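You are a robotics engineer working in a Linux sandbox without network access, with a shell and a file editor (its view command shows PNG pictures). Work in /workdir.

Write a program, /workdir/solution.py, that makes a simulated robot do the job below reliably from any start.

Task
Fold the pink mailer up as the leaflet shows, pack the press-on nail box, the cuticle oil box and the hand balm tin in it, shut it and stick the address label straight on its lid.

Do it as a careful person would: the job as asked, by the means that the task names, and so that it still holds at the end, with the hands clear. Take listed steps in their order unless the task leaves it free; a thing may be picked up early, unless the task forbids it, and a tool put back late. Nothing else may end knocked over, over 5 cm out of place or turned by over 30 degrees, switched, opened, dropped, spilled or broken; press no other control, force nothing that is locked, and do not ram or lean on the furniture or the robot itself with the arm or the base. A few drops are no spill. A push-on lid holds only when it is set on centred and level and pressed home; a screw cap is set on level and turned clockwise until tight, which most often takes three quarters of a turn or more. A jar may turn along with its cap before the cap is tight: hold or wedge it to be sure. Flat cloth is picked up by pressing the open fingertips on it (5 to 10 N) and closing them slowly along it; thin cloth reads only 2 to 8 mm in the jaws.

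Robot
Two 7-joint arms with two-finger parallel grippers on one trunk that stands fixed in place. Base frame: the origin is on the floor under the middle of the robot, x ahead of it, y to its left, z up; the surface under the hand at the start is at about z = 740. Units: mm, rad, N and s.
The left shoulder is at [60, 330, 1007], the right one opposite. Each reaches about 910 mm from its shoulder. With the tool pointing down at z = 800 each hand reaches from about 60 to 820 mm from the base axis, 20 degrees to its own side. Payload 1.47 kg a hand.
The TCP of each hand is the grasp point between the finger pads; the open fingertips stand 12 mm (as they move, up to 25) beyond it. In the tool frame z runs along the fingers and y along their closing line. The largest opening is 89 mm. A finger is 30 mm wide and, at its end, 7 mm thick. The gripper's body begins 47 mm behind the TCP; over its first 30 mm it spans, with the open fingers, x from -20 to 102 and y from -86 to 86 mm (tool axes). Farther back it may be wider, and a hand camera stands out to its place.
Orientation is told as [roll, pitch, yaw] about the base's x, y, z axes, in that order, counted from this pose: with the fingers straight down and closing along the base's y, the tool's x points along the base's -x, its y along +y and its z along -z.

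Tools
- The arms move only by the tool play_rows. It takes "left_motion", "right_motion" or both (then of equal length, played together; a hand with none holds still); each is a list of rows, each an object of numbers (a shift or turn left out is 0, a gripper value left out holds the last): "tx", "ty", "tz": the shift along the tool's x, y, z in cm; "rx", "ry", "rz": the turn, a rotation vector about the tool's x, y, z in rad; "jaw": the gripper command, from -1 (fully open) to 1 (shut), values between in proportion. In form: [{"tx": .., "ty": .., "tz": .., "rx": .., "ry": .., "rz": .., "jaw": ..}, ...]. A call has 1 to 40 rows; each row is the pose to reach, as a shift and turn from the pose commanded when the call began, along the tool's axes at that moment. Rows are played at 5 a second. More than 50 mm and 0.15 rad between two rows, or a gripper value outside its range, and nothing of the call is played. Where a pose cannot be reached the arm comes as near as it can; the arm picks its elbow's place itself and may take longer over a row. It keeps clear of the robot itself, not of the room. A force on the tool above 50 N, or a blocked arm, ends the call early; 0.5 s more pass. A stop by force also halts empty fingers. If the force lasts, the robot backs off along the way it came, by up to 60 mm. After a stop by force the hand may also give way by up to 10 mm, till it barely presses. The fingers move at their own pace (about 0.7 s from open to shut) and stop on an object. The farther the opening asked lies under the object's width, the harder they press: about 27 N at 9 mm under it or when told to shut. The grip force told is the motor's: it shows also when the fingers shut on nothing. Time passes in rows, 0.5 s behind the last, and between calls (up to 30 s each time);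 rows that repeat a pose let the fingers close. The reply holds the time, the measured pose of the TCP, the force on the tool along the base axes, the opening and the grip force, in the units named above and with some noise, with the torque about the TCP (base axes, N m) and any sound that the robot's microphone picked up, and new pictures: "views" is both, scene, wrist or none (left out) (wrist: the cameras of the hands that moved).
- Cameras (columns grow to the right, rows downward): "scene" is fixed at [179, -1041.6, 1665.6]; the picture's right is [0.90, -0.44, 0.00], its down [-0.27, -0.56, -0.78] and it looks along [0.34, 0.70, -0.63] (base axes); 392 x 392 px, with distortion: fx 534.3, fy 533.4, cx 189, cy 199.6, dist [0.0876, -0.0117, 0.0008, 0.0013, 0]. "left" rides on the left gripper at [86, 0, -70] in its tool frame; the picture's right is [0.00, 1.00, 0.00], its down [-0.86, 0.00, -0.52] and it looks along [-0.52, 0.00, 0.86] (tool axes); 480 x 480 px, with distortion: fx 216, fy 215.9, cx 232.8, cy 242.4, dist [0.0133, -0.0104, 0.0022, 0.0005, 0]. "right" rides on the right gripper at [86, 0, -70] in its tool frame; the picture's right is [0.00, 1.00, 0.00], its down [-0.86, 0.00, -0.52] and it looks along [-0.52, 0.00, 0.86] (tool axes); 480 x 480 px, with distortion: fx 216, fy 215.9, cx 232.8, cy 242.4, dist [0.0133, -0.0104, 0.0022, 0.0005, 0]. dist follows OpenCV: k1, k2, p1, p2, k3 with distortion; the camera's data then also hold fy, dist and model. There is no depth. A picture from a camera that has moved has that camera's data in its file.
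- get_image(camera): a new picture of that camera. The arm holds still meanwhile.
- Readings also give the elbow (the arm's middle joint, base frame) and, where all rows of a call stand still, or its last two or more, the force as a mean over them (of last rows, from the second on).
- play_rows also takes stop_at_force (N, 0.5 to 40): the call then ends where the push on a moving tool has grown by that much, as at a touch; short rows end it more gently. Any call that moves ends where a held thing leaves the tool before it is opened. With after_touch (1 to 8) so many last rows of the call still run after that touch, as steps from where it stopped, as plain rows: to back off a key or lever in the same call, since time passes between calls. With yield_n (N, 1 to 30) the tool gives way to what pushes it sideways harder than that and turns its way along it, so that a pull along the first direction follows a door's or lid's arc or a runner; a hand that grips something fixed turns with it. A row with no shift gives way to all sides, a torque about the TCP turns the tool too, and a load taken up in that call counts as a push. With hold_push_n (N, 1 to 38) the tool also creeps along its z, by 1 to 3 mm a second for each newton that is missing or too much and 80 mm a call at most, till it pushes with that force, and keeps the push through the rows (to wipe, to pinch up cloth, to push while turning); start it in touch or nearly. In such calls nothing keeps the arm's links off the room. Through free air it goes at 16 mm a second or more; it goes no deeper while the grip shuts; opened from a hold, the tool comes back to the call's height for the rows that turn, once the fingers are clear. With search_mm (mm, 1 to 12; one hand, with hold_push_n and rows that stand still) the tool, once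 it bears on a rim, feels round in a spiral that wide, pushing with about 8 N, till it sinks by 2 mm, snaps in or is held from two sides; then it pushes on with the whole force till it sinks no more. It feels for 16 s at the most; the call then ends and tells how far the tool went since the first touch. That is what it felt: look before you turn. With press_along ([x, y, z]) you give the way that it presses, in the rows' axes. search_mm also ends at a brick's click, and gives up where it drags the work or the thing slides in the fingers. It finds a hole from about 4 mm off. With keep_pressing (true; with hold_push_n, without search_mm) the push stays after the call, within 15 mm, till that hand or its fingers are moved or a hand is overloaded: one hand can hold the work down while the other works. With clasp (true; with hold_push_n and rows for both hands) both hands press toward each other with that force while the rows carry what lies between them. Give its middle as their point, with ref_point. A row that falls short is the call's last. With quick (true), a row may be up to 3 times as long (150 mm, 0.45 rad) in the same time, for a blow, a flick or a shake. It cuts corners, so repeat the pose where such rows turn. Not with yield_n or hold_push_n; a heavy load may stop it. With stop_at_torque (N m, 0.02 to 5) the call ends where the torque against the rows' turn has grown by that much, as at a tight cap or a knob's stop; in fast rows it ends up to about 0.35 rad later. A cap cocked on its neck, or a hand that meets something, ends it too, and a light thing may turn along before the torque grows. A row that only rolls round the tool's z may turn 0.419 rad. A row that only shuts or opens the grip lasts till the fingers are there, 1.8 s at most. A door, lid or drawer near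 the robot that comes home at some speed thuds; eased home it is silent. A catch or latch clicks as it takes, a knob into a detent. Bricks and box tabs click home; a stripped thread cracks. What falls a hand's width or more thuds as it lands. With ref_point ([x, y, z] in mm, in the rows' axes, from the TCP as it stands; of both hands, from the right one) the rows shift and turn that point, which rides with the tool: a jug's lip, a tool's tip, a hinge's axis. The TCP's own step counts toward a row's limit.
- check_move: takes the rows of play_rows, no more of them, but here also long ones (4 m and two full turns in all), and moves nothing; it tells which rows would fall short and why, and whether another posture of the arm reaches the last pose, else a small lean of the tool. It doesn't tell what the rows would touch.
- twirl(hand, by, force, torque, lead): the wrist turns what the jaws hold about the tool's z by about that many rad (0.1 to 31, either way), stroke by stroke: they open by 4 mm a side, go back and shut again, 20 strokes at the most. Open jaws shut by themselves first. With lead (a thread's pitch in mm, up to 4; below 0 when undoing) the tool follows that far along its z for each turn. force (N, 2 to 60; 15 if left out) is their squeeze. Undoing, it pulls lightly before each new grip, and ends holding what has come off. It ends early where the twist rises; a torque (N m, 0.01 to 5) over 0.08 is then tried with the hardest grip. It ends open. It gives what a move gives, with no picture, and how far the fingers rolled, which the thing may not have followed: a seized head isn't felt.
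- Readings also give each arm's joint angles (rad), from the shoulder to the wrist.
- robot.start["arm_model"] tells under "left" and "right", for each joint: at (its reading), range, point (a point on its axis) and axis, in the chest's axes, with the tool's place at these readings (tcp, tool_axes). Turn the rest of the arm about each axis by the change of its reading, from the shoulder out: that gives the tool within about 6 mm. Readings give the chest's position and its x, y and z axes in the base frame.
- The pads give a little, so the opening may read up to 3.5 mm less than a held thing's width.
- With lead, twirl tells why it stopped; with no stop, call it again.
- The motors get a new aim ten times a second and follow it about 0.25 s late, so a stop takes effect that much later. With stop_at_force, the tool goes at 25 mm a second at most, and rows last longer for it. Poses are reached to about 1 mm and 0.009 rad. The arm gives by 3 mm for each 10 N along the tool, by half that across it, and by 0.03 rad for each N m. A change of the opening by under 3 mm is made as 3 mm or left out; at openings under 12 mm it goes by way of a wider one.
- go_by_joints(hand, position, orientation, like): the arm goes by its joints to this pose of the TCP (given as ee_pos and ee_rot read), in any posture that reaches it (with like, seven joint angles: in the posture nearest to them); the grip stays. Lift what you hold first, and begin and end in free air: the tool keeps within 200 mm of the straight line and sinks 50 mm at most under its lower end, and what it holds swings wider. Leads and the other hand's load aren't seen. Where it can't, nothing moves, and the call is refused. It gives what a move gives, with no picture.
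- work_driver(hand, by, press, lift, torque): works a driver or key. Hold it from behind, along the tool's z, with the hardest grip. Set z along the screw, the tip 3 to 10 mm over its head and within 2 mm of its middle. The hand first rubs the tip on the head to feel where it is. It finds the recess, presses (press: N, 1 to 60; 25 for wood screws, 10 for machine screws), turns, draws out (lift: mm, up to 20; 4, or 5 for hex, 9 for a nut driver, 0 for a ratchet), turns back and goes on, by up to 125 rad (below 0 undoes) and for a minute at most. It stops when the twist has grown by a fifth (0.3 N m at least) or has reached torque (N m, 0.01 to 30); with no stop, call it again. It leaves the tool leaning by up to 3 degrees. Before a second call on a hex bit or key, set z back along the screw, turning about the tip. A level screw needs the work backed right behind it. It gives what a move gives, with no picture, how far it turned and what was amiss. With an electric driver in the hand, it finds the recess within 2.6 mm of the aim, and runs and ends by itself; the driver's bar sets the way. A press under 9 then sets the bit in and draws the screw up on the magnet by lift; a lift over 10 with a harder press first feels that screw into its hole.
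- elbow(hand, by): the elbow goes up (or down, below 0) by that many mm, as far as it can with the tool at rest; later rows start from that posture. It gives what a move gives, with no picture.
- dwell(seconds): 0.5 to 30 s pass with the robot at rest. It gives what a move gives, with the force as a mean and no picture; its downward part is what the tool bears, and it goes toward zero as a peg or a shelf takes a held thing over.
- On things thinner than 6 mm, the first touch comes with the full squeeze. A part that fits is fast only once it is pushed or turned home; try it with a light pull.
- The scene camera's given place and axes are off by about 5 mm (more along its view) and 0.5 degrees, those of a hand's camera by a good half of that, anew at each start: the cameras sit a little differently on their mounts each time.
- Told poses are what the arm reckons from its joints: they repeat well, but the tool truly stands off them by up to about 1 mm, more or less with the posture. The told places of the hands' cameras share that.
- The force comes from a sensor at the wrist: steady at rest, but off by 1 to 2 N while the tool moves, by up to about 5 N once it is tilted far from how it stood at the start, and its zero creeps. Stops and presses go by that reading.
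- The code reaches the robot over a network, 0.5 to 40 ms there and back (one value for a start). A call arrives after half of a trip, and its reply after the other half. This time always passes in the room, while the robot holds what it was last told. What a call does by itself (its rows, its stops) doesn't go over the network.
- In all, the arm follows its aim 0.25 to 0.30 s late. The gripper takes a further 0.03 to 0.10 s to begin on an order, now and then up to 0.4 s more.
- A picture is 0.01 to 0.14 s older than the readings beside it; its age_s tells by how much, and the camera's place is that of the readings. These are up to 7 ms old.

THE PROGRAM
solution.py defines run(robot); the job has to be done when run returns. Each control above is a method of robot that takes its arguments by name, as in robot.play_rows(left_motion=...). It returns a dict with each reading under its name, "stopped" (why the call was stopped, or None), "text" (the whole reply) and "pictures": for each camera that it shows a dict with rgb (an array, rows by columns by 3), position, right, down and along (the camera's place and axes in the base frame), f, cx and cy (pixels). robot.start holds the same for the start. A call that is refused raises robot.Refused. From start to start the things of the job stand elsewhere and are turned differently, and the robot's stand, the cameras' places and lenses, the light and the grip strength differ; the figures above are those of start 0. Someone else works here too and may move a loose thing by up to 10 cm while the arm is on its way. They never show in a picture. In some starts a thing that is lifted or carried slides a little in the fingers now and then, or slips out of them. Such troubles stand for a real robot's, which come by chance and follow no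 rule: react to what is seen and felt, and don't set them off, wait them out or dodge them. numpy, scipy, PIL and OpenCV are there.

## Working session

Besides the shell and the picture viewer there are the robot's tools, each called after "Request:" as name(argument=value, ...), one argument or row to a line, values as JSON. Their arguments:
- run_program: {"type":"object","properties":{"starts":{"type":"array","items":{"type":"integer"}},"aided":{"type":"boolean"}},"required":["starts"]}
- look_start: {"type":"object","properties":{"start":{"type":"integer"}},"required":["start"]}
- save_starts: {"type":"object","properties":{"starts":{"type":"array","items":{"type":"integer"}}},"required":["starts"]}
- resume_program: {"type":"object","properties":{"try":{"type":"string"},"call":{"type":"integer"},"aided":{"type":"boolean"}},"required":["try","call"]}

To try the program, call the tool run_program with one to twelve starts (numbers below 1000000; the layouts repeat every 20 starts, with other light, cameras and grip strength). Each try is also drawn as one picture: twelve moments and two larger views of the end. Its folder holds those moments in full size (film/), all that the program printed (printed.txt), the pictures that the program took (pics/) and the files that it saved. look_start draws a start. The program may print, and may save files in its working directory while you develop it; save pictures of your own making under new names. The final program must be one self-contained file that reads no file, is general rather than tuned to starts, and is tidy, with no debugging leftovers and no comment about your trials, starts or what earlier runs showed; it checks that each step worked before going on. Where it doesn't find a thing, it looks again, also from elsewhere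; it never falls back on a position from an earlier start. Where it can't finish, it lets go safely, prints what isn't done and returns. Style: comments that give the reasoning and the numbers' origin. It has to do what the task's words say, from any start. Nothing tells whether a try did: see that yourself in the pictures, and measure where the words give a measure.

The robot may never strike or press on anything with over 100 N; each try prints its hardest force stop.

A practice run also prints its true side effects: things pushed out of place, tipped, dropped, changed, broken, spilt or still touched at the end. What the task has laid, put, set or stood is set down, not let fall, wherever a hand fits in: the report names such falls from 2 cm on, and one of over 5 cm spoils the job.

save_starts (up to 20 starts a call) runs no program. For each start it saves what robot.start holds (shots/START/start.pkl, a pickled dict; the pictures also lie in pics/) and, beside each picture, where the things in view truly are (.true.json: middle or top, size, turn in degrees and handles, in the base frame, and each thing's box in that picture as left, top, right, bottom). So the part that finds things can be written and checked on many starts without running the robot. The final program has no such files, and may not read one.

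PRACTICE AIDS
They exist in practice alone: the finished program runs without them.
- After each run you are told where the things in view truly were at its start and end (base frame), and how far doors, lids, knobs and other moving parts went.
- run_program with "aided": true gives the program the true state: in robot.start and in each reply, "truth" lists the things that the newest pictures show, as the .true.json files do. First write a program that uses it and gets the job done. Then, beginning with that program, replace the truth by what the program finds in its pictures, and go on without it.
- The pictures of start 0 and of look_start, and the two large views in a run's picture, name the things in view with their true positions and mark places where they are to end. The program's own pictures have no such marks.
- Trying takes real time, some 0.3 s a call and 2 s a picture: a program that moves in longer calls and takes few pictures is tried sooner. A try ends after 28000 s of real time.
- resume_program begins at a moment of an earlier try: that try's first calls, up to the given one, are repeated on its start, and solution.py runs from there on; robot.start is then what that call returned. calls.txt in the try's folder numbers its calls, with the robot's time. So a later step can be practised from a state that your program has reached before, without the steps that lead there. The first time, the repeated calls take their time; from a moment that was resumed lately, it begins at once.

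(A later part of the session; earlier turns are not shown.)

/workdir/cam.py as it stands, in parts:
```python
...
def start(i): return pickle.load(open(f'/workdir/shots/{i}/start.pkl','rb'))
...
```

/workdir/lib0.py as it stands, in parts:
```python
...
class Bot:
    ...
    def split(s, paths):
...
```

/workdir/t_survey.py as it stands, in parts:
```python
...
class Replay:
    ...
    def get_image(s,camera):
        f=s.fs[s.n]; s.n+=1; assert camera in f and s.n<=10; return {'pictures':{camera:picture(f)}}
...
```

View /workdir/runs/100_start183/film.png

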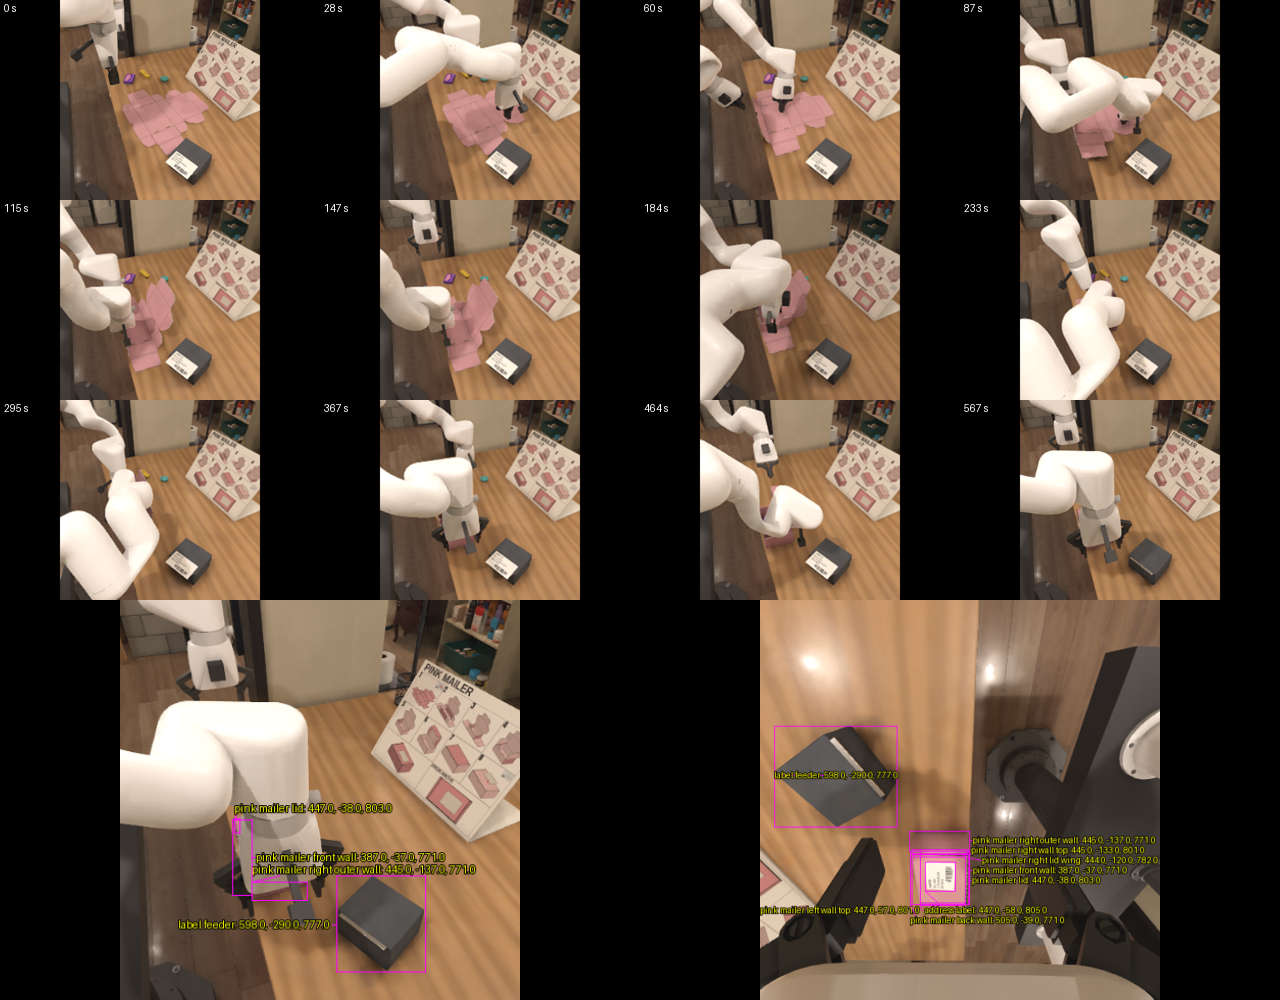

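```bash
cd /workdir; cat src/h_label.py; cat src/y_main.py; tail -45 runs/100_start180/calls.txt | awk '{printf "%s ", $0; if (NR%4==0) print ""}'
```

```text
# ---------------------------------------------------------------- the label
# The label's frame is like the mailer's: u along its length, v towards the feeder. It is handled as
# three stiff thirds that bend at u = 16 and u = -16. A straight pull would drag the feeder along;
# peeled from its right end it comes off with a few newtons.

THIRD = LABEL.length / 3
BEND = vec(THIRD / 2, 0, 0)
PINCH = vec(34, -27, 0)                          # on the strip that stands out from the feeder
ON_LID = (20, 0, 62.5)                           # the label's middle, as the leaflet shows it


def label_grip(skew, roll, bend=BEND, gap=0):
    """Level fingers, turned by `skew` from the label's length, on its right third. That is rolled
    up by `roll` about its bend, and the bend is then brought to `bend`."""
    level = tips_at(PINCH, rot(Z, -skew) @ aim(-X, Y), 0)
    return level.turned(-Y, BEND, roll).shifted(bend - BEND).opened(gap)


def skew_for(bench):
    """A feeder that stands far off is only reached from somewhat nearer the robot."""
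    label, shoulder = frame_of(bench.things[LABEL]), bench.arms.shoulder[RIGHT]
    return next((skew for skew in range(0, 30, 5)
                 if np.linalg.norm(label(label_grip(skew, 0)).backed(WRIST + 35).p - shoulder) < REACH[1]), 30)


def arc(centre_u, radius, deg):
    c, s = cos_sin(deg)
    return vec(centre_u + radius * c, 0, radius * s)


def hanging_label_shape(model):
    """The label hanging from the fingers, with its thirds sloping down by three angles."""
    frame, ends = frame_of(model), [BEND + arc(0, THIRD, model["held"]), BEND]
    for slope in (model["middle"], model["free"]):
        ends.append(ends[-1] - arc(0, THIRD, slope))
    ends, half = np.array(ends) @ frame.R.T + frame.origin, frame.way(0, LABEL.width / 2, 0)
    return [vec(a - half, a + half, b + half, b - half) for a, b in zip(ends, ends[1:])]


def peel_label(bench):
    """Take the label off the feeder, and tell the skew of the grip."""
    arms = bench.arms
    for attempt in range(4):
        was = frame_of(bench.things[LABEL])
        arms.fly({RIGHT: arms.eased(RIGHT, was(tips_at((0, -10, 120 + 50 * attempt), aim(-Z, Y), 24)))})
        views = bench.look(RIGHT)
        if not bench.find(LABEL, views, 200):
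            continue
        label, skew = frame_of(bench.things[LABEL]), skew_for(bench)
        arms.fly({RIGHT: label(label_grip(skew, 40, gap=24)).raised(60)})
        views += bench.look(RIGHT)
        model, agreeing = fit(views, LABEL.shape, bench.things[LABEL], dict(x=3, y=3, z=1, yaw=2), WHITE, spacing=4)
        if agreeing < 200:
            continue
        bench.things[LABEL], label = model, frame_of(model)
        pinch = label(label_grip(skew, 0, gap=24))
        arms.move(RIGHT, pinch.backed(35).raised(50))
        if arms.move(RIGHT, pinch.backed(35), pinch, stop_at_force=8):
            arms.move(RIGHT, pinch.backed(35), pinch.backed(35).raised(80))
            continue
        arms.grip(RIGHT, 0)
        arms.carrying = RIGHT
        second = arc(-THIRD / 2, THIRD, 40)
        bends = [arc(-THIRD / 2, THIRD, a) for a in np.linspace(0, 40, 13)]
        bends += [second + arc(-THIRD, THIRD, a) for a in np.linspace(0, 40, 13)]
        arms.move(RIGHT, *[label(label_grip(skew, a)) for a in range(4, 41, 4)],
                  *[label(label_grip(skew, 40, bend)) for bend in bends])
        arms.move(RIGHT, arms.at[RIGHT].raised(40))
        return skew
    raise Trouble("the label was not found")


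def lay_label(bench):
    """Lay the label on the lid with the right hand, and take it from there with the left."""
    arms = bench.arms
    bench.hover(RIGHT, 270)
    bench.inspect(LEFT, 270, {})
    skew = peel_label(bench)
    bench.see_mailer([LEFT])
    lid = Frame(bench.box.point(*ON_LID), bench.box.yaw)
    arms.fly({RIGHT: lid(label_grip(skew, 10, BEND + 70 * Z)), LEFT: lid(tips_at((-30, 0, 150), aim(-Z, -X), 60))})
    views = bench.look(LEFT)
    model = dict(zip("xyz", lid.point(0, 0, 70)), yaw=lid.yaw, held=10.0, middle=22.0, free=30.0)
    free = dict(x=4, y=4, yaw=5, middle=10, free=10)
    model, agreeing = fit(views, hanging_label_shape, model, free, WHITE, spacing=4)
    if agreeing < 100:
        arms.carrying = None
        raise Trouble("the label is not in the fingers")
    # Lay the hand's path so that the label as it really hangs, not as it was meant to, lands square.
    seen = Frame((model["x"], model["y"], lid.origin[2]), model["yaw"])

    def laying(roll, bend):
        return lid(seen.local(lid(label_grip(skew, roll, bend))))

    # The free end touches first; the bend then swings down about it, so that the label lies flat.
    arms.play({RIGHT: [laying(10, arc(-48, 63.8, 26) + 6 * Z)], LEFT: [lid(dab(-THIRD, 70))]})
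    arms.move(RIGHT, *[laying(np.interp(a, (3, 26), (40, 10)), arc(-48, 63.8, a)) for a in range(26, -1, -2)])
    arms.move(LEFT, lid(dab(-THIRD, 5)))
    arms.press(LEFT, 10, keep=True)
    arms.carrying = None
    arms.grip(RIGHT, 8, rows=4)
    away = arms.at[RIGHT].backed(35)
    arms.move(RIGHT, away, step=8)
    arms.move(RIGHT, away.backed(40).raised(120))
    arms.move(LEFT, arms.at[LEFT].raised(12), step=1.5)


def dab(u, w, gap=0):
    return tips_at((u, 0, w), aim((0.35, 0, -1), -X), gap)


def rub_label(bench):
    """Dab each third down, in the middle and with parted fingertips along both edges; the fingers'
    aim 4 mm under the lid makes about 12 N. Then measure how the label lies."""
    arms, lid = bench.arms, Frame(bench.box.point(*ON_LID), bench.box.yaw)
    arms.fly({LEFT: lid(dab(-THIRD, 12))})
    for gap in (0, 36):
        arms.move(LEFT, *[lid(dab(u, w, gap)) for u in (-THIRD, 0, THIRD) for w in (12, 12, 4, -4, -4, -4, 0, 3, 12)])
    arms.move(LEFT, lid(tips_at((-30, 0, 150), aim(-Z, -X), 60)))
    views = bench.see_mailer([LEFT])
    model = dict(zip("xyz", bench.box.point(*ON_LID)), yaw=bench.box.yaw)
    model, agreeing = fit(views, LABEL.shape, model, dict(x=5, y=5, yaw=5), WHITE, spacing=4)
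    if agreeing < 120 or abs(model["yaw"] - bench.box.yaw) > 5:
        raise Trouble("the label does not lie flat and straight")


# ---------------------------------------------------------------- the job

STEPS = [("find the things", Bench.survey),
         ("raise the front wall", raise_front_wall),
         ("raise the back wall", crease_back_wall),
         ("fold the left ears in", partial(fold_ears, side=LEFT)),
         ("fold the right ears in", partial(fold_ears, side=RIGHT)),
         ("roll the left side wall", roll_left_side),
         ("roll the right side wall", roll_right_side),
         ("set the tray in place", place_tray),
         ("pack the goods", pack_goods),
         ("fold the lid's flaps", crease_lid),
         ("shut the lid", shut_lid),
         ("lay the label on", lay_label),
         ("press the label down", rub_label)]


def carry_out(bench, name, step):
    """Try a step up to three times, and tell if it is done. After a mishap the hands let go, and the
    mailer is measured anew."""
    for attempt in range(3):
        try:
            if attempt and bench.things:
                bench.see_afresh()
            step(bench)
            return True
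        except (Trouble, bench.robot.Refused) as trouble:
            print(f"Could not {name}: {trouble}.")
            bench.clear_hands()
    return False


def run(robot):
    bench = Bench(robot)
    for number, (name, step) in enumerate(STEPS):
        if not carry_out(bench, name, step):
            print(f"Not done: {', '.join(name for name, _ in STEPS[number:])}.")
            return
    bench.clear_hands()
297 523.5 s play_rows 298 523.5 s get_image 299 523.6 s get_image 300 524.8 s play_rows 
301 526.5 s play_rows 302 533.0 s play_rows 303 536.2 s play_rows 304 537.3 s play_rows 
305 539.5 s play_rows 306 541.2 s play_rows 307 543.4 s play_rows 308 544.3 s play_rows 
309 545.6 s play_rows 310 546.6 s play_rows 311 548.6 s play_rows 312 550.7 s play_rows 
313 550.7 s get_image 314 550.8 s get_image 315 553.7 s play_rows 316 553.7 s get_image 
317 555.9 s play_rows 318 555.9 s get_image 319 557.5 s play_rows 320 561.5 s play_rows 
321 563.2 s play_rows 322 571.0 s play_rows 323 571.9 s play_rows 324 571.9 s get_image 
325 574.1 s play_rows 326 574.1 s get_image 327 576.1 s play_rows 328 579.5 s play_rows 
329 580.5 s play_rows 330 582.2 s play_rows 331 584.4 s play_rows 332 586.0 s play_rows 
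333 587.5 s play_rows 334 589.6 s play_rows 335 590.4 s play_rows 336 596.5 s play_rows 
337 602.7 s play_rows 338 604.2 s play_rows 339 604.2 s get_image 340 607.0 s play_rows 
341 610.4 s play_rows 
```

```bash
cd /workdir; cat mont.py | head -40; python3 mont.py 100_start183 left,right 400 last:9
```

```text
import sys,glob,cv2,numpy as np,os
# mont.py run cam size idx...   (idx: picture numbers, or 'last:N')
run=sorted(glob.glob('/workdir/runs/%s*'%sys.argv[1]))[-1] if sys.argv[1]!='-' else sorted(glob.glob('/workdir/runs/*'))[-1]
cams=sys.argv[2].split(','); S=int(sys.argv[3])
fs=sorted(f for f in glob.glob(run+'/pics/*.png') if any(f.endswith(c+'.png') for c in cams))
a=sys.argv[4:]
if a and a[0].startswith('last'): fs=fs[-int(a[0][5:]):]
elif a: fs=[f for f in fs if int(os.path.basename(f)[:3]) in map(int,a)]
ims=[cv2.resize(cv2.imread(f),(S,S),interpolation=cv2.INTER_AREA if S<400 else cv2.INTER_CUBIC) for f in fs]
for im,f in zip(ims,fs): cv2.putText(im,os.path.basename(f)[:-4],(5,15),0,0.5,(0,255,255),1)
n=min(len(ims),max(1,1280//S))
while len(ims)%n: ims.append(ims[0]*0)
cv2.imwrite('/workdir/v/a.png',np.vstack([np.hstack(ims[i:i+n]) for i in range(0,len(ims),n)])); print(run,[os.path.basename(f) for f in fs])
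/workdir/runs/100_start183 ['296_right.png', '297_left.png', '312_left.png', '313_right.png', '315_right.png', '317_right.png', '324_left.png', '326_left.png', '340_left.png']
```

View /workdir/v/a.png

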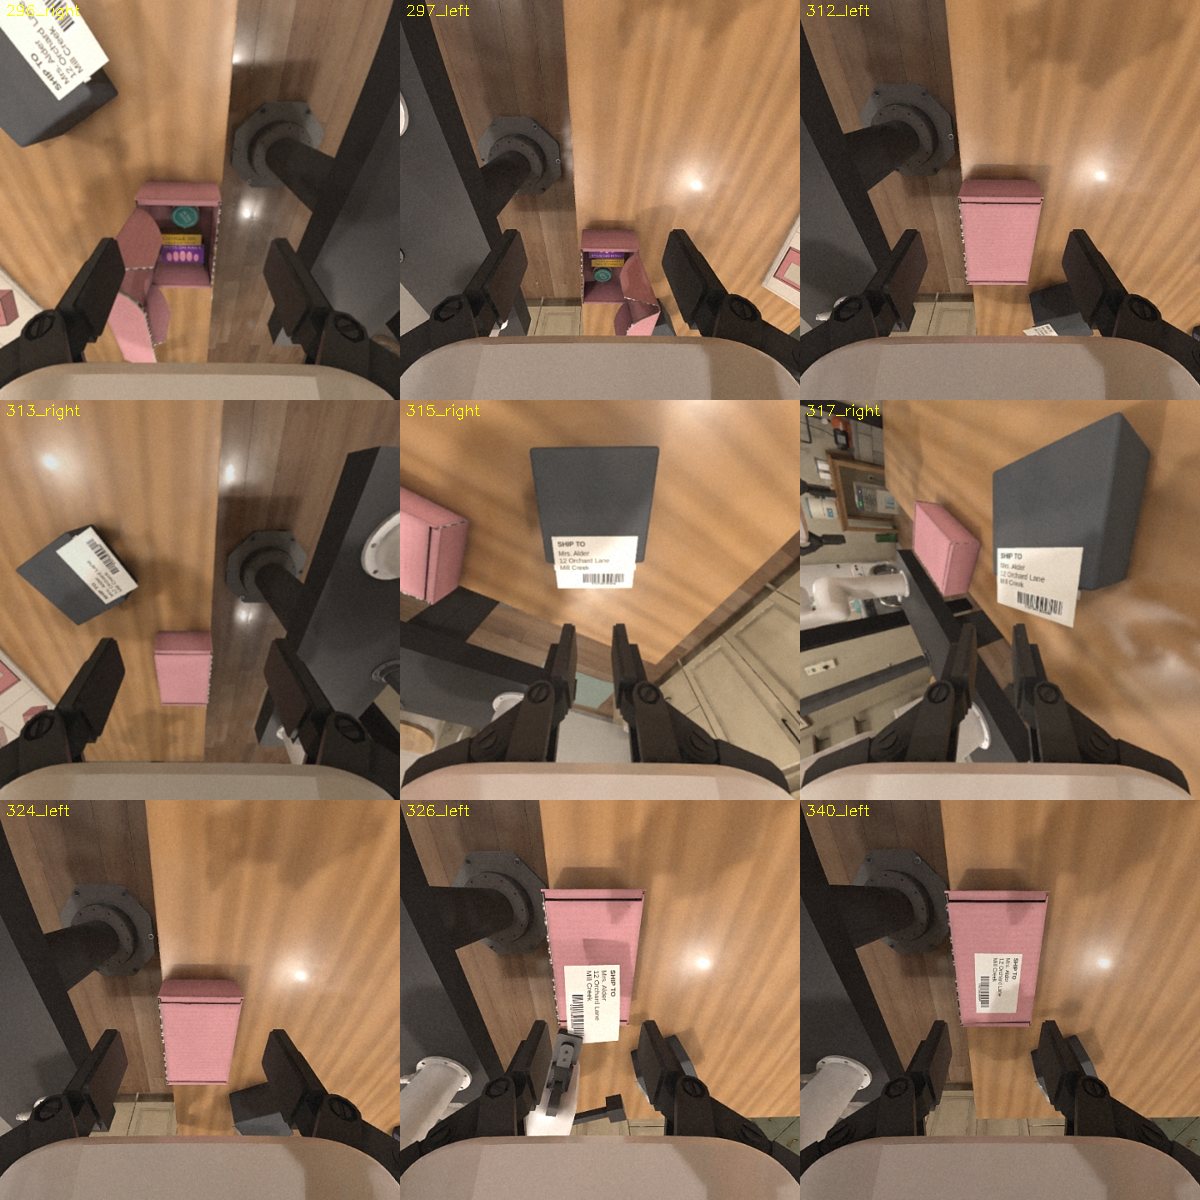

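```bash
cd /workdir; cat mk.py; cat src/z_dev.py; cp solution.py sol_100.py; cat src/a_base.py
```

```text
import sys,glob,pickle
# mk.py [final] | [last=N] [try step]
a=sys.argv[1:]
parts=sorted(glob.glob('/workdir/src/[a-y]_*.py')); s=''.join(open(f).read() for f in parts)
if a[:1]!=['final']:
    d=open('/workdir/src/z_dev.py').read()
    for x in [x for x in a if x.startswith('last=')]: d=d.replace('LAST = None','LAST = '+x[5:]); a.remove(x)
    if 'exp' in a: a.remove('exp'); d=d.replace('_run = run\n',open('/workdir/exp.py').read()+'_run = run\n')
    if a:
        run=sorted(glob.glob('/workdir/runs/%s*'%a[0]))[-1]; st=pickle.load(open(run+'/states.pkl','rb'))[int(a[1])]
        d=d.replace('#RESUME','RESUME = %r'%st); print(run,'call',pickle.loads(st)[1])
    s+=d
open('/workdir/solution.py','w').write(s); compile(s,'s','exec')
import ast,collections
names=collections.Counter()
for n in ast.parse(''.join(open(f).read() for f in parts)).body:
    if isinstance(n,(ast.FunctionDef,ast.ClassDef)): names[n.name]+=1
    elif isinstance(n,ast.Assign):
        for t in n.targets:
            for x in ast.walk(t):
                if isinstance(x,ast.Name): names[x.id]+=1
d=[k for k,v in names.items() if v>1]
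if d: print('DUPLICATE',d)


# ---- development only
import pickle, time, traceback
np.set_printoptions(precision=1, suppress=True, linewidth=170)
def log(*a):
    DEV.f.write(' '.join(map(str, a)) + '\n'); DEV.f.flush()
def short_angles(truth):
    return ' '.join(('%s=%.1f' if FINE else '%s=%.0f') % (''.join(w[0] for w in t['name'].split()[2:]).upper(), t['now']) for n, t in sorted(truth.items()) if 'now' in t and abs(t['now']) > 1.5)
class Logged:
    def __init__(s, r):
        s.r = r; s.start = r.start; s.Refused = r.Refused; s.n = 0; s.pics = 0; s.truth = {t['name']: t for t in r.start.get('truth', [])}; s.fresh = {}; s.f = open('log.txt', 'w')
    def __getattr__(s, name):
        def call(**kw):
            out = getattr(s.r, name)(**kw); s.n += 1
            s.fresh = {t['name']: t for t in out.get('truth', [])}; s.truth.update(s.fresh)
            notes = [l[:230] for l in out['text'].split('\n') if not l.startswith(('time', 'left_', 'right_', 'chest', 'left joints allow', 'right joints allow', 'stops so far', 'taken'))]
            where = '/'.join('%s:%d' % (f.name, f.lineno) for f in traceback.extract_stack()[:-1] if f.filename == traceback.extract_stack()[-1].filename and f.name not in ('run', 'play', 'move', 'call', 'w', '<listcomp>'))
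            if name == 'get_image':
                s.pics += 1; s.f.write('#%d picture %s\n' % (s.n, kw['camera'])); return out
            s.f.write('#%d %s t=%s %s %s %s %s\n' % (s.n, where, out.get('time'), name.replace('play_rows', ''), ''.join('%s%d' % (k[0], len(v)) for k, v in kw.items() if k.endswith('motion')), ' '.join('%s=%s' % (k, v) for k, v in kw.items() if not k.endswith('motion') and k != 'press_along'), ('!! ' + ' | '.join(notes)) if notes else ''))
            if 'left_ee_pos' in out:
                s.f.write('     ' + ''.join(' %s %s F%s w%.1f/%.0f q%s' % (h[0], np.array(out[h + '_ee_pos']).round().astype(int), np.array(out[h + '_force']).round().astype(int), out[h + '_grip_width'], out[h + '_finger_force'], np.degrees(out[h + '_joint angles']).round().astype(int)) for h in ('left', 'right')) + '\n')
            m = s.fresh.get('pink mailer')
            if s.fresh: s.f.write('      T %s %s\n' % (m and '(%d %d %d %d %d)' % (*m['centre'], m['yaw'], m['tilt']), short_angles(s.fresh)))
            s.f.flush()
            return out
        return call
_fit = fit
def fit(views, shape, model, free, colour, *a, **k):
    m, ag = _fit(views, shape, model, free, colour, *a, **k)
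    name = 'pink mailer' if shape is mailer_shape else getattr(getattr(shape, '__self__', None), 'name', 'address label'); t = DEV.truth.get(name)
    err = t and np.array([m['x'] - t['centre'][0], m['y'] - t['centre'][1], (m['yaw'] - t['yaw'] + 90) % 180 - 90])
    log('FIT', name, 'agree %.0f' % ag, 'like', round(float(likeness(views, shape(m), colour)), 2), [round(float(likeness([v], shape(m), colour)), 2) for v in views] if len(views) == 2 else '', ' '.join('%s=%.1f' % (k if isinstance(k, str) else k[0] + '%+d' % k[1], m[k]) for k in free), 'ERR', err, short_angles(DEV.truth) if shape is mailer_shape else '')
    DEV.fits.append((DEV.n, name, dict(m), [(v.position, v.mount.copy()) for v in views])) if hasattr(DEV, 'fits') else None
    return m, ag
_search = search
def search(views, shape, model, *a, **k):
    m, sc = _search(views, shape, model, *a, **k)
    name = 'pink mailer' if shape is mailer_shape else shape.__self__.name; t = DEV.truth.get(name)
    log('SEARCH', name, 'score %.2f' % sc, 'moved', np.array([m['x'] - model['x'], m['y'] - model['y']]), 'ERR', t and np.array([m['x'] - t['centre'][0], m['y'] - t['centre'][1], (m['yaw'] - t['yaw'] + 90) % 180 - 90]), t and (t['centre'], t.get('tilt')))
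    return m, sc
_room = Bench.roomiest
def w(self, *a, **k):
    F = _room(self, *a, **k); log('ROOM', F.origin); return F
Bench.roomiest = w
RESUME = None; FINE = True
#RESUME
_run = run
class Enough(BaseException): pass
def run(robot):
    global DEV
    DEV = Logged(robot); DEV.__dict__['fits'] = []; states = {}; first = [0]
    if RESUME:
        first[0], DEV.n, st, at = pickle.loads(RESUME); init = Bench.__init__
        def w(bench, robot):
            init(bench, robot); bench.__dict__.update(st)
            bench.things = {b: st['things'][b.name] for b in GOODS + (LABEL,) if b.name in st['things']}
            bench.arms.at = {s: Pose(*at[s]) for s in NAME}; bench.cameras = {s: Camera() for s in NAME}
            for s in NAME: bench.cameras[s].__dict__.update(st['cameras'][s])
        Bench.__init__ = w
    def wrap(number, name, step):
        def w(bench):
            if number < first[0]: return
            first[0] = 0
            st = {k: v for k, v in bench.__dict__.items() if k not in ('robot', 'arms')}; st['cameras'] = {s: dict(c.__dict__) for s, c in bench.cameras.items()}; st['things'] = {b.name: m for b, m in bench.things.items()}
            states.setdefault(number, pickle.dumps((number, DEV.n, st, {s: tuple(p) for s, p in bench.arms.at.items()}))); pickle.dump(states, open('states.pkl', 'wb'))
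            log('==== STEP', number, name, 'call', DEV.n)
            if number == LAST: raise Enough()
            try: step(bench)
            except (Trouble, robot.Refused) as e:
                print('TROUBLE in', number, 'call', DEV.n); log('TROUBLE', e); bench.look(LEFT, RIGHT); raise
            if number == 0: log('MOUNTS', [(c.mount, (c.gains*100).round()) for c in bench.cameras.values()], 'edge', bench.edge)
        return w
    STEPS[:] = [(name, wrap(i, name, step)) for i, (name, step) in enumerate(STEPS)]
    try: _run(DEV); print('END')
    except Enough: print('ENOUGH')
    except Exception: print('CRASH', traceback.format_exc()[-600:])
    finally: pickle.dump(DEV.fits, open('fits.pkl', 'wb'))
LAST = None
"""Fold the mailer, pack the three goods, shut it and stick the address label on its lid.

The order is the leaflet's: front and back wall up, ears in, side walls rolled over them until they
lock, goods in, wings and tuck flap in, lid down, label on. The hand cameras measure the mailer's
place and the angles of its creases before each fold, and every step is checked by sight, by touch,
by the jaws' opening or by the click of the tabs. Lengths are in mm, angles in degrees, forces in N.
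"""
import re
from contextlib import suppress
from functools import partial
from typing import NamedTuple, Optional

import cv2
import numpy as np
from scipy.spatial.transform import Rotation

X, Y, Z = np.eye(3)
LEFT, RIGHT = -1, 1                      # a side is also the sign of u on that side of the mailer
NAME = {LEFT: "left", RIGHT: "right"}


class Trouble(Exception):
    """A step did not work and there is no way left to mend it."""


class Slipped(Trouble):
    """What was being carried has left the fingers."""

    def __init__(self):
        super().__init__("the thing in the hand slipped out")


# ---------------------------------------------------------------- geometry

def vec(*parts):
    return np.array(parts, float)


def unit(v):
    return np.asarray(v, float) / np.linalg.norm(v)


def cos_sin(deg):
    return np.cos(np.radians(deg)), np.sin(np.radians(deg))


def rot(axis, deg):
    return cv2.Rodrigues(unit(axis) * np.radians(deg))[0]


def rotvec(R):
    return Rotation.from_matrix(R).as_rotvec()


def aim(along, camera_side):
    """Tool axes with the fingers pointing `along` and the camera towards `camera_side`."""
    z = unit(along)
    x = unit(camera_side - z * (z @ camera_side))
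    return np.c_[x, np.cross(z, x), z]


DOWN = aim(-Z, -X)                       # the orientation that the robot calls [0, 0, 0]
OPEN = 89.0                              # the largest opening of the jaws
WRIST = 247.0                            # from the TCP back to the wrist
REACH = 340.0, 680.0                     # from the shoulder to the wrist, with a margin to both ends


def upright(side, yaw):
    """Fingers down, with the camera towards the robot (0), the other hand (90) or outwards (270)."""
    return rot(Z, -side * yaw) @ DOWN


def tip_length(gap):
    """How far the fingertips stand beyond the TCP: they swing on 58.8 mm links, 25 at the most."""
    return 25.0 - 58.8 + np.sqrt(58.8 ** 2 - (gap / 2 - 8) ** 2)


class Pose(NamedTuple):
    """A pose of the TCP and the opening to ask for (None leaves the fingers alone)."""
    p: np.ndarray
    R: np.ndarray
    gap: Optional[float] = None

    def shifted(self, by):
        return self._replace(p=self.p + by)

    def raised(self, mm):
        return self.shifted(Z * mm)

    def backed(self, mm):
        return self.shifted(-self.R[:, 2] * mm)

    def opened(self, gap):
        return self._replace(gap=gap)

    def turned(self, axis, point, deg):
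        R = rot(axis, deg)
        return Pose(point + R @ (self.p - point), R @ self.R, self.gap)


def tips_at(point, R, gap):
    """The pose that puts the middle between the fingertips at `point`."""
    return Pose(np.asarray(point, float) - R[:, 2] * tip_length(gap), R, gap)


class Frame:
    """A level frame: origin and turn about the vertical. Calling it maps a pose to the base."""

    def __init__(self, origin, yaw):
        self.origin, self.yaw, self.R = np.asarray(origin, float), float(yaw), rot(Z, yaw)

    def __call__(self, pose):
        return Pose(self.origin + self.R @ pose.p, self.R @ pose.R, pose.gap)

    def local(self, pose):
        return Pose(self.R.T @ (pose.p - self.origin), self.R.T @ pose.R, pose.gap)

    def point(self, *uvw):
        return self.origin + self.R @ vec(*uvw)

    def way(self, *uvw):
        return self.R @ vec(*uvw)


def between(keys, steps):
    """The rows of `keys` with `steps` equal steps from each to the next, without the first."""
    keys = np.array(keys, float)
    return [a + (b - a) * (i + 1) / steps for a, b in zip(keys, keys[1:]) for i in range(steps)]


# ---------------------------------------------------------------- the arms

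class Arms:
    """Both arms, driven by absolute poses. Paths and goals are dicts keyed by side."""

    ROW_MM, ROW_RAD = 48.0, 0.145        # just inside what play_rows allows between two rows
    ROWS = 40                            # and the most rows that one call takes

    def __init__(self, robot):
        self.robot, self.reply, self.heard, self.carrying = robot, robot.start, "", None
        self.at = {side: self.measured(side) for side in NAME}
        chest, axes = vec(*robot.start["chest position"]), np.array(robot.start["chest axes"])
        self.shoulder = {side: chest + robot.start["arm_model"][NAME[side]]["point"][1] @ axes for side in NAME}

    def reading(self, side, what):
        return np.array(self.reply[f"{NAME[side]}_{what}"], float)

    def measured(self, side):
        R = Rotation.from_euler("xyz", self.reading(side, "ee_rot")).as_matrix() @ DOWN
        return Pose(self.reading(side, "ee_pos"), R)

    def gap(self, side):
        return float(self.reading(side, "grip_width"))

    def take(self, reply):
        self.reply = reply
        self.heard += " ".join(line for line in reply["text"].split("\n") if "heard" in line)

    def rows(self, side, poses):
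        """Absolute poses as rows of play_rows: shifts in cm and turns from the pose last commanded."""
        start, rows = self.at[side], []
        for pose in poses:
            numbers = np.r_[start.R.T @ (pose.p - start.p) / 10, rotvec(start.R.T @ pose.R)]
            rows.append(dict(zip(("tx", "ty", "tz", "rx", "ry", "rz"), map(float, numbers))))
            if pose.gap is not None:
                rows[-1]["jaw"] = float(np.clip(1 - 2 * pose.gap / OPEN, -1, 1))
        return rows

    def subdivided(self, paths, mm, rad):
        """The paths cut into rows no longer than that, both hands keeping in step."""
        out = {side: [self.at[side]] for side in paths}
        for goals in zip(*paths.values()):
            legs = [(out[side], out[side][-1], goal, rotvec(out[side][-1].R.T @ goal.R))
                    for side, goal in zip(paths, goals)]
            n = max(max(np.linalg.norm(b.p - a.p) / mm, np.linalg.norm(turn) / rad, 1)
                    for _, a, b, turn in legs)
            n = int(np.ceil(n))
            for path, a, b, turn in legs:
                path += [Pose(a.p + (b.p - a.p) * t, a.R @ cv2.Rodrigues(turn * t)[0], b.gap)
                         for t in np.arange(1, n + 1) / n]
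        return {side: path[1:] for side, path in out.items()}

    def play(self, paths, step=ROW_MM, **options):
        """Follow the paths. Returns True if a touch (stop_at_force) ended them early."""
        paths = self.subdivided(paths, step, self.ROW_RAD)
        while paths:
            part = {side: path[:self.ROWS] for side, path in paths.items()}
            motions = {f"{NAME[side]}_motion": self.rows(side, path) for side, path in part.items()}
            self.take(self.robot.play_rows(**motions, **options))
            stopped, text = self.reply["stopped"], self.reply["text"]
            short = re.search(r"row (\d+): [^)]*short by ([\d.]+) mm", text)
            for side, path in part.items():
                lost = stopped or short or "hold_push_n" in options
                self.at[side] = self.measured(side) if lost else path[-1].opened(None)
            for side in NAME:
                # A hand that gave way or crept has a new aim; once it is free, that is where it is.
                free = np.linalg.norm(self.reading(side, "force")) < 3
                if free and np.linalg.norm(self.measured(side).p - self.at[side].p) > 2.5:
                    self.at[side] = self.measured(side)
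            done = self.ROWS
            if stopped and "held thing left" in stopped and self.carrying:
                raise Slipped()
            elif stopped and "held thing left" in stopped:
                # Card that springs off a finger also counts as a thing leaving the hand.
                done = int(re.search(r"stopped in row (\d+)", text).group(1)) - 1
            elif stopped and "stop_at_force" in options:
                return True
            elif stopped:
                raise Trouble(f"a move was stopped: {stopped}")
            elif short and float(short.group(2)) > 15:
                raise Trouble("a pose was out of reach")
            elif short:
                done = int(short.group(1))               # a row that falls short ends the call
            paths = {side: path[done:] for side, path in paths.items() if path[done:]}
            paths = paths and self.subdivided(paths, self.ROW_MM, self.ROW_RAD)
        return False

    def move(self, side, *poses, **options):
        return self.play({side: poses}, **options)

    def grip(self, side, gap, rows=5):
        """Work the fingers in place and tell the opening at which they end."""
        self.move(side, *[self.at[side].opened(gap)] * rows)
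        return self.gap(side)

    @staticmethod
    def lean_and_yaw(R, near):
        """Split an orientation into a lean from the vertical and the yaw nearest to `near`."""
        axis = np.cross(-Z, R[:, 2])
        lean = axis / max(np.linalg.norm(axis), 1e-9) * np.arctan2(np.linalg.norm(axis), -R[2, 2])
        level = cv2.Rodrigues(-lean)[0] @ R @ DOWN.T
        return lean, near + (np.degrees(np.arctan2(level[1, 0], level[0, 0])) - near + 180) % 360 - 180

    def fly(self, goals):
        """Go straight through free air, turning the way round that keeps the wrist off its stop.
        The last joint is at its middle with the camera pointing away from the shoulder, which over
        the table is a yaw of about 150 degrees for the left hand and -150 for the right."""
        ends = {}
        for side, goal in goals.items():
            ends[side] = (self.at[side], *self.lean_and_yaw(self.at[side].R, -side * self.yaw(side)),
                          goal, *self.lean_and_yaw(goal.R, -side * 150))
        n = max(max(np.linalg.norm(b.p - a.p) / 45, 1,
                    np.hypot(np.linalg.norm(lean1 - lean0), np.radians(yaw1 - yaw0)) / 0.135)
                for a, lean0, yaw0, b, lean1, yaw1 in ends.values())
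        n = int(np.ceil(n))
        self.play({side: [Pose(a.p + (b.p - a.p) * t,
                               cv2.Rodrigues(lean0 + (lean1 - lean0) * t)[0]
                               @ rot(Z, yaw0 + (yaw1 - yaw0) * t) @ DOWN, b.gap)
                          for t in np.arange(1, n + 1) / n]
                   for side, (a, lean0, yaw0, b, lean1, yaw1) in ends.items()})

    def yaw(self, side):
        """The hand's yaw, counted as in `upright`."""
        wrist = np.degrees(self.reading(side, "joint angles")[6])
        return -side * self.lean_and_yaw(self.at[side].R, -side * (150 + wrist))[1]

    def in_order(self, side, spread):
        """Rows drag the upper arm round, in the end against its stops. The elbow belongs over the line
        to the hand, or `spread` 35 degrees outwards, which the wrist needs to lean out with its camera
        towards the robot."""
        angles = np.degrees(self.reading(side, "joint angles"))
        return abs(angles[2] - 90 * spread) < 30 and (angles[1] > 25 or not spread)

    def turn(self, side, yaw, spread=False):
        """Turn the upright hand in free air, and put the arm in order."""
        p = self.at[side].p
        inwards = side * np.degrees(np.arctan2(*(p - self.shoulder[side])[1::-1]))
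        # The joints of an arm that reaches straight for the hand, and how they differ with the elbow out.
        elbow = np.degrees(self.reading(side, "joint angles")[3])
        like = vec(inwards, 0, 0, elbow, 0, 65, inwards + yaw - 180)
        like += spread * vec(-90, 35, 95, 0, -35, 7, 15)
        if not self.in_order(side, spread) or abs(self.yaw(side) - yaw) > 90:
            with suppress(self.robot.Refused):
                self.take(self.robot.go_by_joints(hand=NAME[side], position=p.tolist(),
                                                  orientation=[0.0, 0.0, float(np.radians(-side * yaw))],
                                                  like=np.radians(like).tolist()))
                self.at[side] = self.measured(side) if self.reply["stopped"] else Pose(p, upright(side, yaw))
        if abs(self.yaw(side) - yaw) > 1:
            self.fly({side: Pose(p, upright(side, yaw))})

    def eased(self, side, pose):
        """The pose, leant about its fingertips if the arm would be stretched or folded up. Away from
        the shoulder it leans 14 degrees at most, which the wrist can still follow."""
        to_wrist = pose.backed(WRIST).p - self.shoulder[side]
        excess = np.linalg.norm(to_wrist) - np.clip(np.linalg.norm(to_wrist), *REACH)
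        return pose.turned(np.cross(to_wrist, Z), pose.backed(-tip_length(pose.gap)).p,
                           max(np.degrees(excess / WRIST), -14))

    def press(self, side, newtons, keep=False):
        """Creep straight down until the hand pushes with that force."""
        along = [float(c) for c in self.at[side].R.T @ -Z]
        self.take(self.robot.play_rows(**{f"{NAME[side]}_motion": [{}] * 6}, hold_push_n=newtons,
                                       press_along=along, keep_pressing=keep))
        self.at[side] = self.measured(side)

    def ease(self, side):
        """Give way until the load is gone: the arm yields 0.3 mm/N along the tool, half that across."""
        R = self.at[side].R
        self.move(side, self.at[side].shifted(R @ (R.T @ self.reading(side, "force") * (0.15, 0.15, 0.3))))
```

```bash
cd /workdir; cat > solution.py <<'E'
def run(robot):
    r = robot.get_image(camera="left")
    for k in ("left_ee_pos", "right_ee_pos", "left_force", "right_force"):
        print(k, robot.start.get(k))
E
```

```text
(no output)
```

Request:
resume_program(
  try="100_start183",
  call=274,
)

```text
start 183: the program ran to its end; ended at 511 s after 1 calls; force stops 0; side effects: none; picture: runs/101_start183/film.png
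truly, at the start (base frame, mm): pink mailer middle [553.0, 10.0, 741.0], turned -81.0 degrees; press-on nail box middle [516.0, 360.0, 748.0], turned -118.0 degrees; pink mailer inside top [557.0, 11.0, 743.0], turned -81.0 degrees; cuticle oil box middle [615.0, 373.0, 750.0], turned -75.0 degrees; hand balm tin middle [713.0, 283.0, 749.0], turned -83.0 degrees; address label middle [553.0, -314.0, 815.0], turned -61.0 degrees; pink mailer left inner wall middle [523.0, 201.0, 741.0], turned to 0.0 degrees (shut 90.0, open 0.0); pink mailer left wall top middle [528.0, 169.0, 741.0], turned to 0.0 degrees (shut 90.0, open 0.0); pink mailer left outer wall middle [533.0, 137.0, 741.0], turned to -0.0 degrees (shut 90.0, open 0.0); pink mailer front wall middle [466.0, -3.0, 741.0], turned to 0.0 degrees (shut 90.0, open 0.0); pink mailer right front ear middle [486.0, -123.0, 741.0], turned to -0.0 degrees (shut 90.0, open 0.0); pink mailer left front ear middle [448.0, 116.0, 741.0], turned to -0.0 degrees (shut 90.0, open 0.0); pink mailer left back ear middle [620.0, 144.0, 741.0], turned to 0.0 degrees (shut 90.0, open 0.0); pink mailer right outer wall middle [573.0, -116.0, 741.0], turned to -0.0 degrees (shut 90.0, open 0.0); pink mailer right wall top middle [578.0, -148.0, 741.0], turned to 0.0 degrees (shut 90.0, open 0.0); pink mailer left lid wing middle [710.0, 145.0, 741.0], turned to 0.0 degrees (shut 90.0, open 0.0)
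truly, at the end (base frame, mm): address label middle [553.0, -314.0, 815.0], turned -61.0 degrees; pink mailer left wall top middle [444.0, 59.0, 801.0], turned to 86.4 degrees (shut 90.0, open 0.0); pink mailer left lid wing middle [443.0, 51.0, 779.0], turned to 91.3 degrees (shut 90.0, open 0.0); pink mailer left outer wall middle [444.0, 63.0, 771.0], turned to 89.5 degrees (shut 90.0, open 0.0); pink mailer left inner wall middle [444.0, 56.0, 772.0], turned to 92.9 degrees (shut 90.0, open 0.0); label feeder middle [598.0, -290.0, 777.0], turned -61.0 degrees; pink mailer lid middle [443.0, -36.0, 800.0], turned to 89.2 degrees (shut 90.0, open 0.0); pink mailer tuck flap middle [386.0, -35.0, 774.0], turned to 90.4 degrees (shut 90.0, open 0.0); pink mailer front wall middle [383.0, -35.0, 771.0], turned to 89.3 degrees (shut 90.0, open 0.0); pink mailer back wall middle [501.0, -37.0, 771.0], turned to 90.9 degrees (shut 90.0, open 0.0); pink mailer right wall top middle [441.0, -131.0, 801.0], turned to 87.0 degrees (shut 90.0, open 0.0); pink mailer right lid wing middle [441.0, -118.0, 779.0], turned to 103.2 degrees (shut 90.0, open 0.0); pink mailer right outer wall middle [441.0, -134.0, 771.0], turned to 89.5 degrees (shut 90.0, open 0.0); pink mailer right inner wall middle [441.0, -127.0, 772.0], turned to 92.2 degrees (shut 90.0, open 0.0)
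truly, parts that move: pink mailer left inner wall turns from 90 (shut) to 0 (open) degrees: 0 at the start, 0 to 100.1 on the way, 92.9 at the end; pink mailer left wall top turns from 90 (shut) to 0 (open) degrees: 0 at the start, 0 to 98.1 on the way, 86.4 at the end; pink mailer left outer wall turns from 90 (shut) to 0 (open) degrees: -0 at the start, -2 to 90.4 on the way, 89.5 at the end; pink mailer front wall turns from 90 (shut) to 0 (open) degrees: 0 at the start, -22.3 to 92.3 on the way, 89.3 at the end; pink mailer right front ear turns from 90 (shut) to 0 (open) degrees: -0 at the start, -0 to 92.7 on the way, 89.5 at the end; pink mailer left front ear turns from 90 (shut) to 0 (open) degrees: -0 at the start, -0 to 90.1 on the way, 89.5 at the end; pink mailer left back ear turns from 90 (shut) to 0 (open) degrees: 0 at the start, 0 to 90.1 on the way, 89.5 at the end; pink mailer right outer wall turns from 90 (shut) to 0 (open) degrees: -0 at the start, -0 to 90.5 on the way, 89.5 at the end
left_ee_pos [433.9, 106.1, 950.3]
right_ee_pos [543.6, -319.1, 959.7]
left_force [-0.1, 0.8, -0.2]
right_force [0.2, 0.0, -0.7]
```

```bash
cd /workdir; python3 - <<'E'
import glob,re,os
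for r in sorted(glob.glob('runs/0[7-9]*')):
    f=r+'/log.txt'
    if not os.path.exists(f): continue
    t=open(f).read()
    if 'STEP 12' not in t: continue
    out=[]
    for a,b in (('STEP 11','STEP 12'),('STEP 12','zzzz')):
        seg=t.split('==== '+a)[1].split('==== '+b)[0] if '==== '+a in t else ''
        v=re.findall(r'^      T .* L=([\d.]+)',seg,re.M)
        v2=[]
        for x in v:
            if not v2 or v2[-1]!=x: v2.append(x)
        out.append(' '.join(v2))
    tf=re.findall(r' TF=([\d.]+)',t)[-1:]
    print(r[5:],out,tf)
E
```

```text
071_start41 ['91', '91 92'] ['88']
071_start44 ['90 89 90 92', '92'] ['88']
071_start45 ['90 89 91 92', '92'] ['88']
071_start46 ['86 88 89 91 92 89', '89 83 91'] ['89']
071_start47 ['91', '91 92'] ['88']
073_start40 ['88 89 90 91 92 91', '91'] ['88']
073_start47 ['91 92', '92 91'] ['88']
073_start49 ['89 91 92', '92'] ['88']
073_start51 ['91 92', '92'] ['88']
073_start52 ['91 92', '92 91'] ['88']
073_start54 ['91 90 91', '91 92 91'] ['88']
073_start55 ['90 91', '91 92 91'] ['88']
073_start57 ['91 92', '92 91'] ['88']
073_start58 ['91', '91 92'] ['88']
074_start62 ['91 90 91', '91 92 91'] ['88']
074_start64 ['90 89 90 92', '92'] ['88']
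074_start65 ['91', '91 92 91'] ['88']
074_start66 ['90 91 92 91', '91 92 91'] ['88']
074_start70 ['91', '91 92'] ['88']
074_start73 ['90 91 92 91', '91 90 91'] ['88']
074_start79 ['91', '91 92 91'] ['88']
074_start81 ['89 91 92', '92'] ['88']
078_start100 ['91.1 91.0 90.9 91.2 91.5', '91.5 91.4'] ['88.2']
078_start104 ['90.8 90.7 91.0 91.4 91.5', '91.5 91.4'] ['88.1']
078_start85 ['91.0 90.9 91.1 91.3 91.4 91.5', '91.5 91.2'] ['88.4']
078_start88 ['89.8 88.9 88.8 90.0 91.4 91.5', '91.5'] ['88.1']
078_start90 ['90.1 89.9 89.2 90.4 91.5', '91.5 91.4'] ['88.1']
078_start92 ['90.9 90.7 90.8 91.4 91.5', '91.5 91.4'] ['88.1']
078_start96 ['91.1 90.9 91.4 91.5', '91.5 91.2'] ['88.3']
078_start98 ['91.1 91.0 91.1 91.3 91.4 91.3', '91.3 91.5 91.3'] ['88.3']
078_start99 ['87.7 87.8 88.4 91.2 91.3 91.4 91.2', '91.2 90.1 91.4'] ['88.1']
079_start106 ['91.0 90.9 91.5', '91.5 91.2'] ['88.4']
079_start109 ['90.8 90.6 91.3 91.5', '91.5 91.4'] ['88.1']
079_start111 ['90.3 90.2 91.2 91.1', '91.1 91.5'] ['88.1']
079_start113 ['89.1 89.0 88.2 89.4 91.2 91.4 91.5 91.4', '91.4 91.5 91.2'] ['88.4']
079_start114 ['91.1 91.0 91.2 91.3 91.4 91.5 91.4', '91.4 91.5 91.3'] ['88.2']
079_start115 ['91.1 91.0 91.2 91.4 91.5 91.4', '91.4 91.5'] ['88.1']
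079_start117 ['88.3 88.2 89.5 91.1 91.2 91.3', '91.3 92.0'] ['87.4']
079_start122 ['90.6 90.5 91.4 91.5', '91.5'] ['88.1']
079_start83 ['91.1 91.0 91.1 91.3 91.5 89.8', '89.8 89.5 89.8'] ['89.8']
079_start87 ['87.6 87.9 88.7 89.9 91.5', '91.5 91.3'] ['88.2']
079_start90 ['89.0 89.2 89.6 91.1 91.4 91.5', '91.5'] ['88.1']
079_start92 ['89.8 89.7 90.6 91.2 91.5', '91.5'] ['88.1']
091_start176 ['91.1 90.9 91.5', '91.5 91.1'] ['88.5']
```

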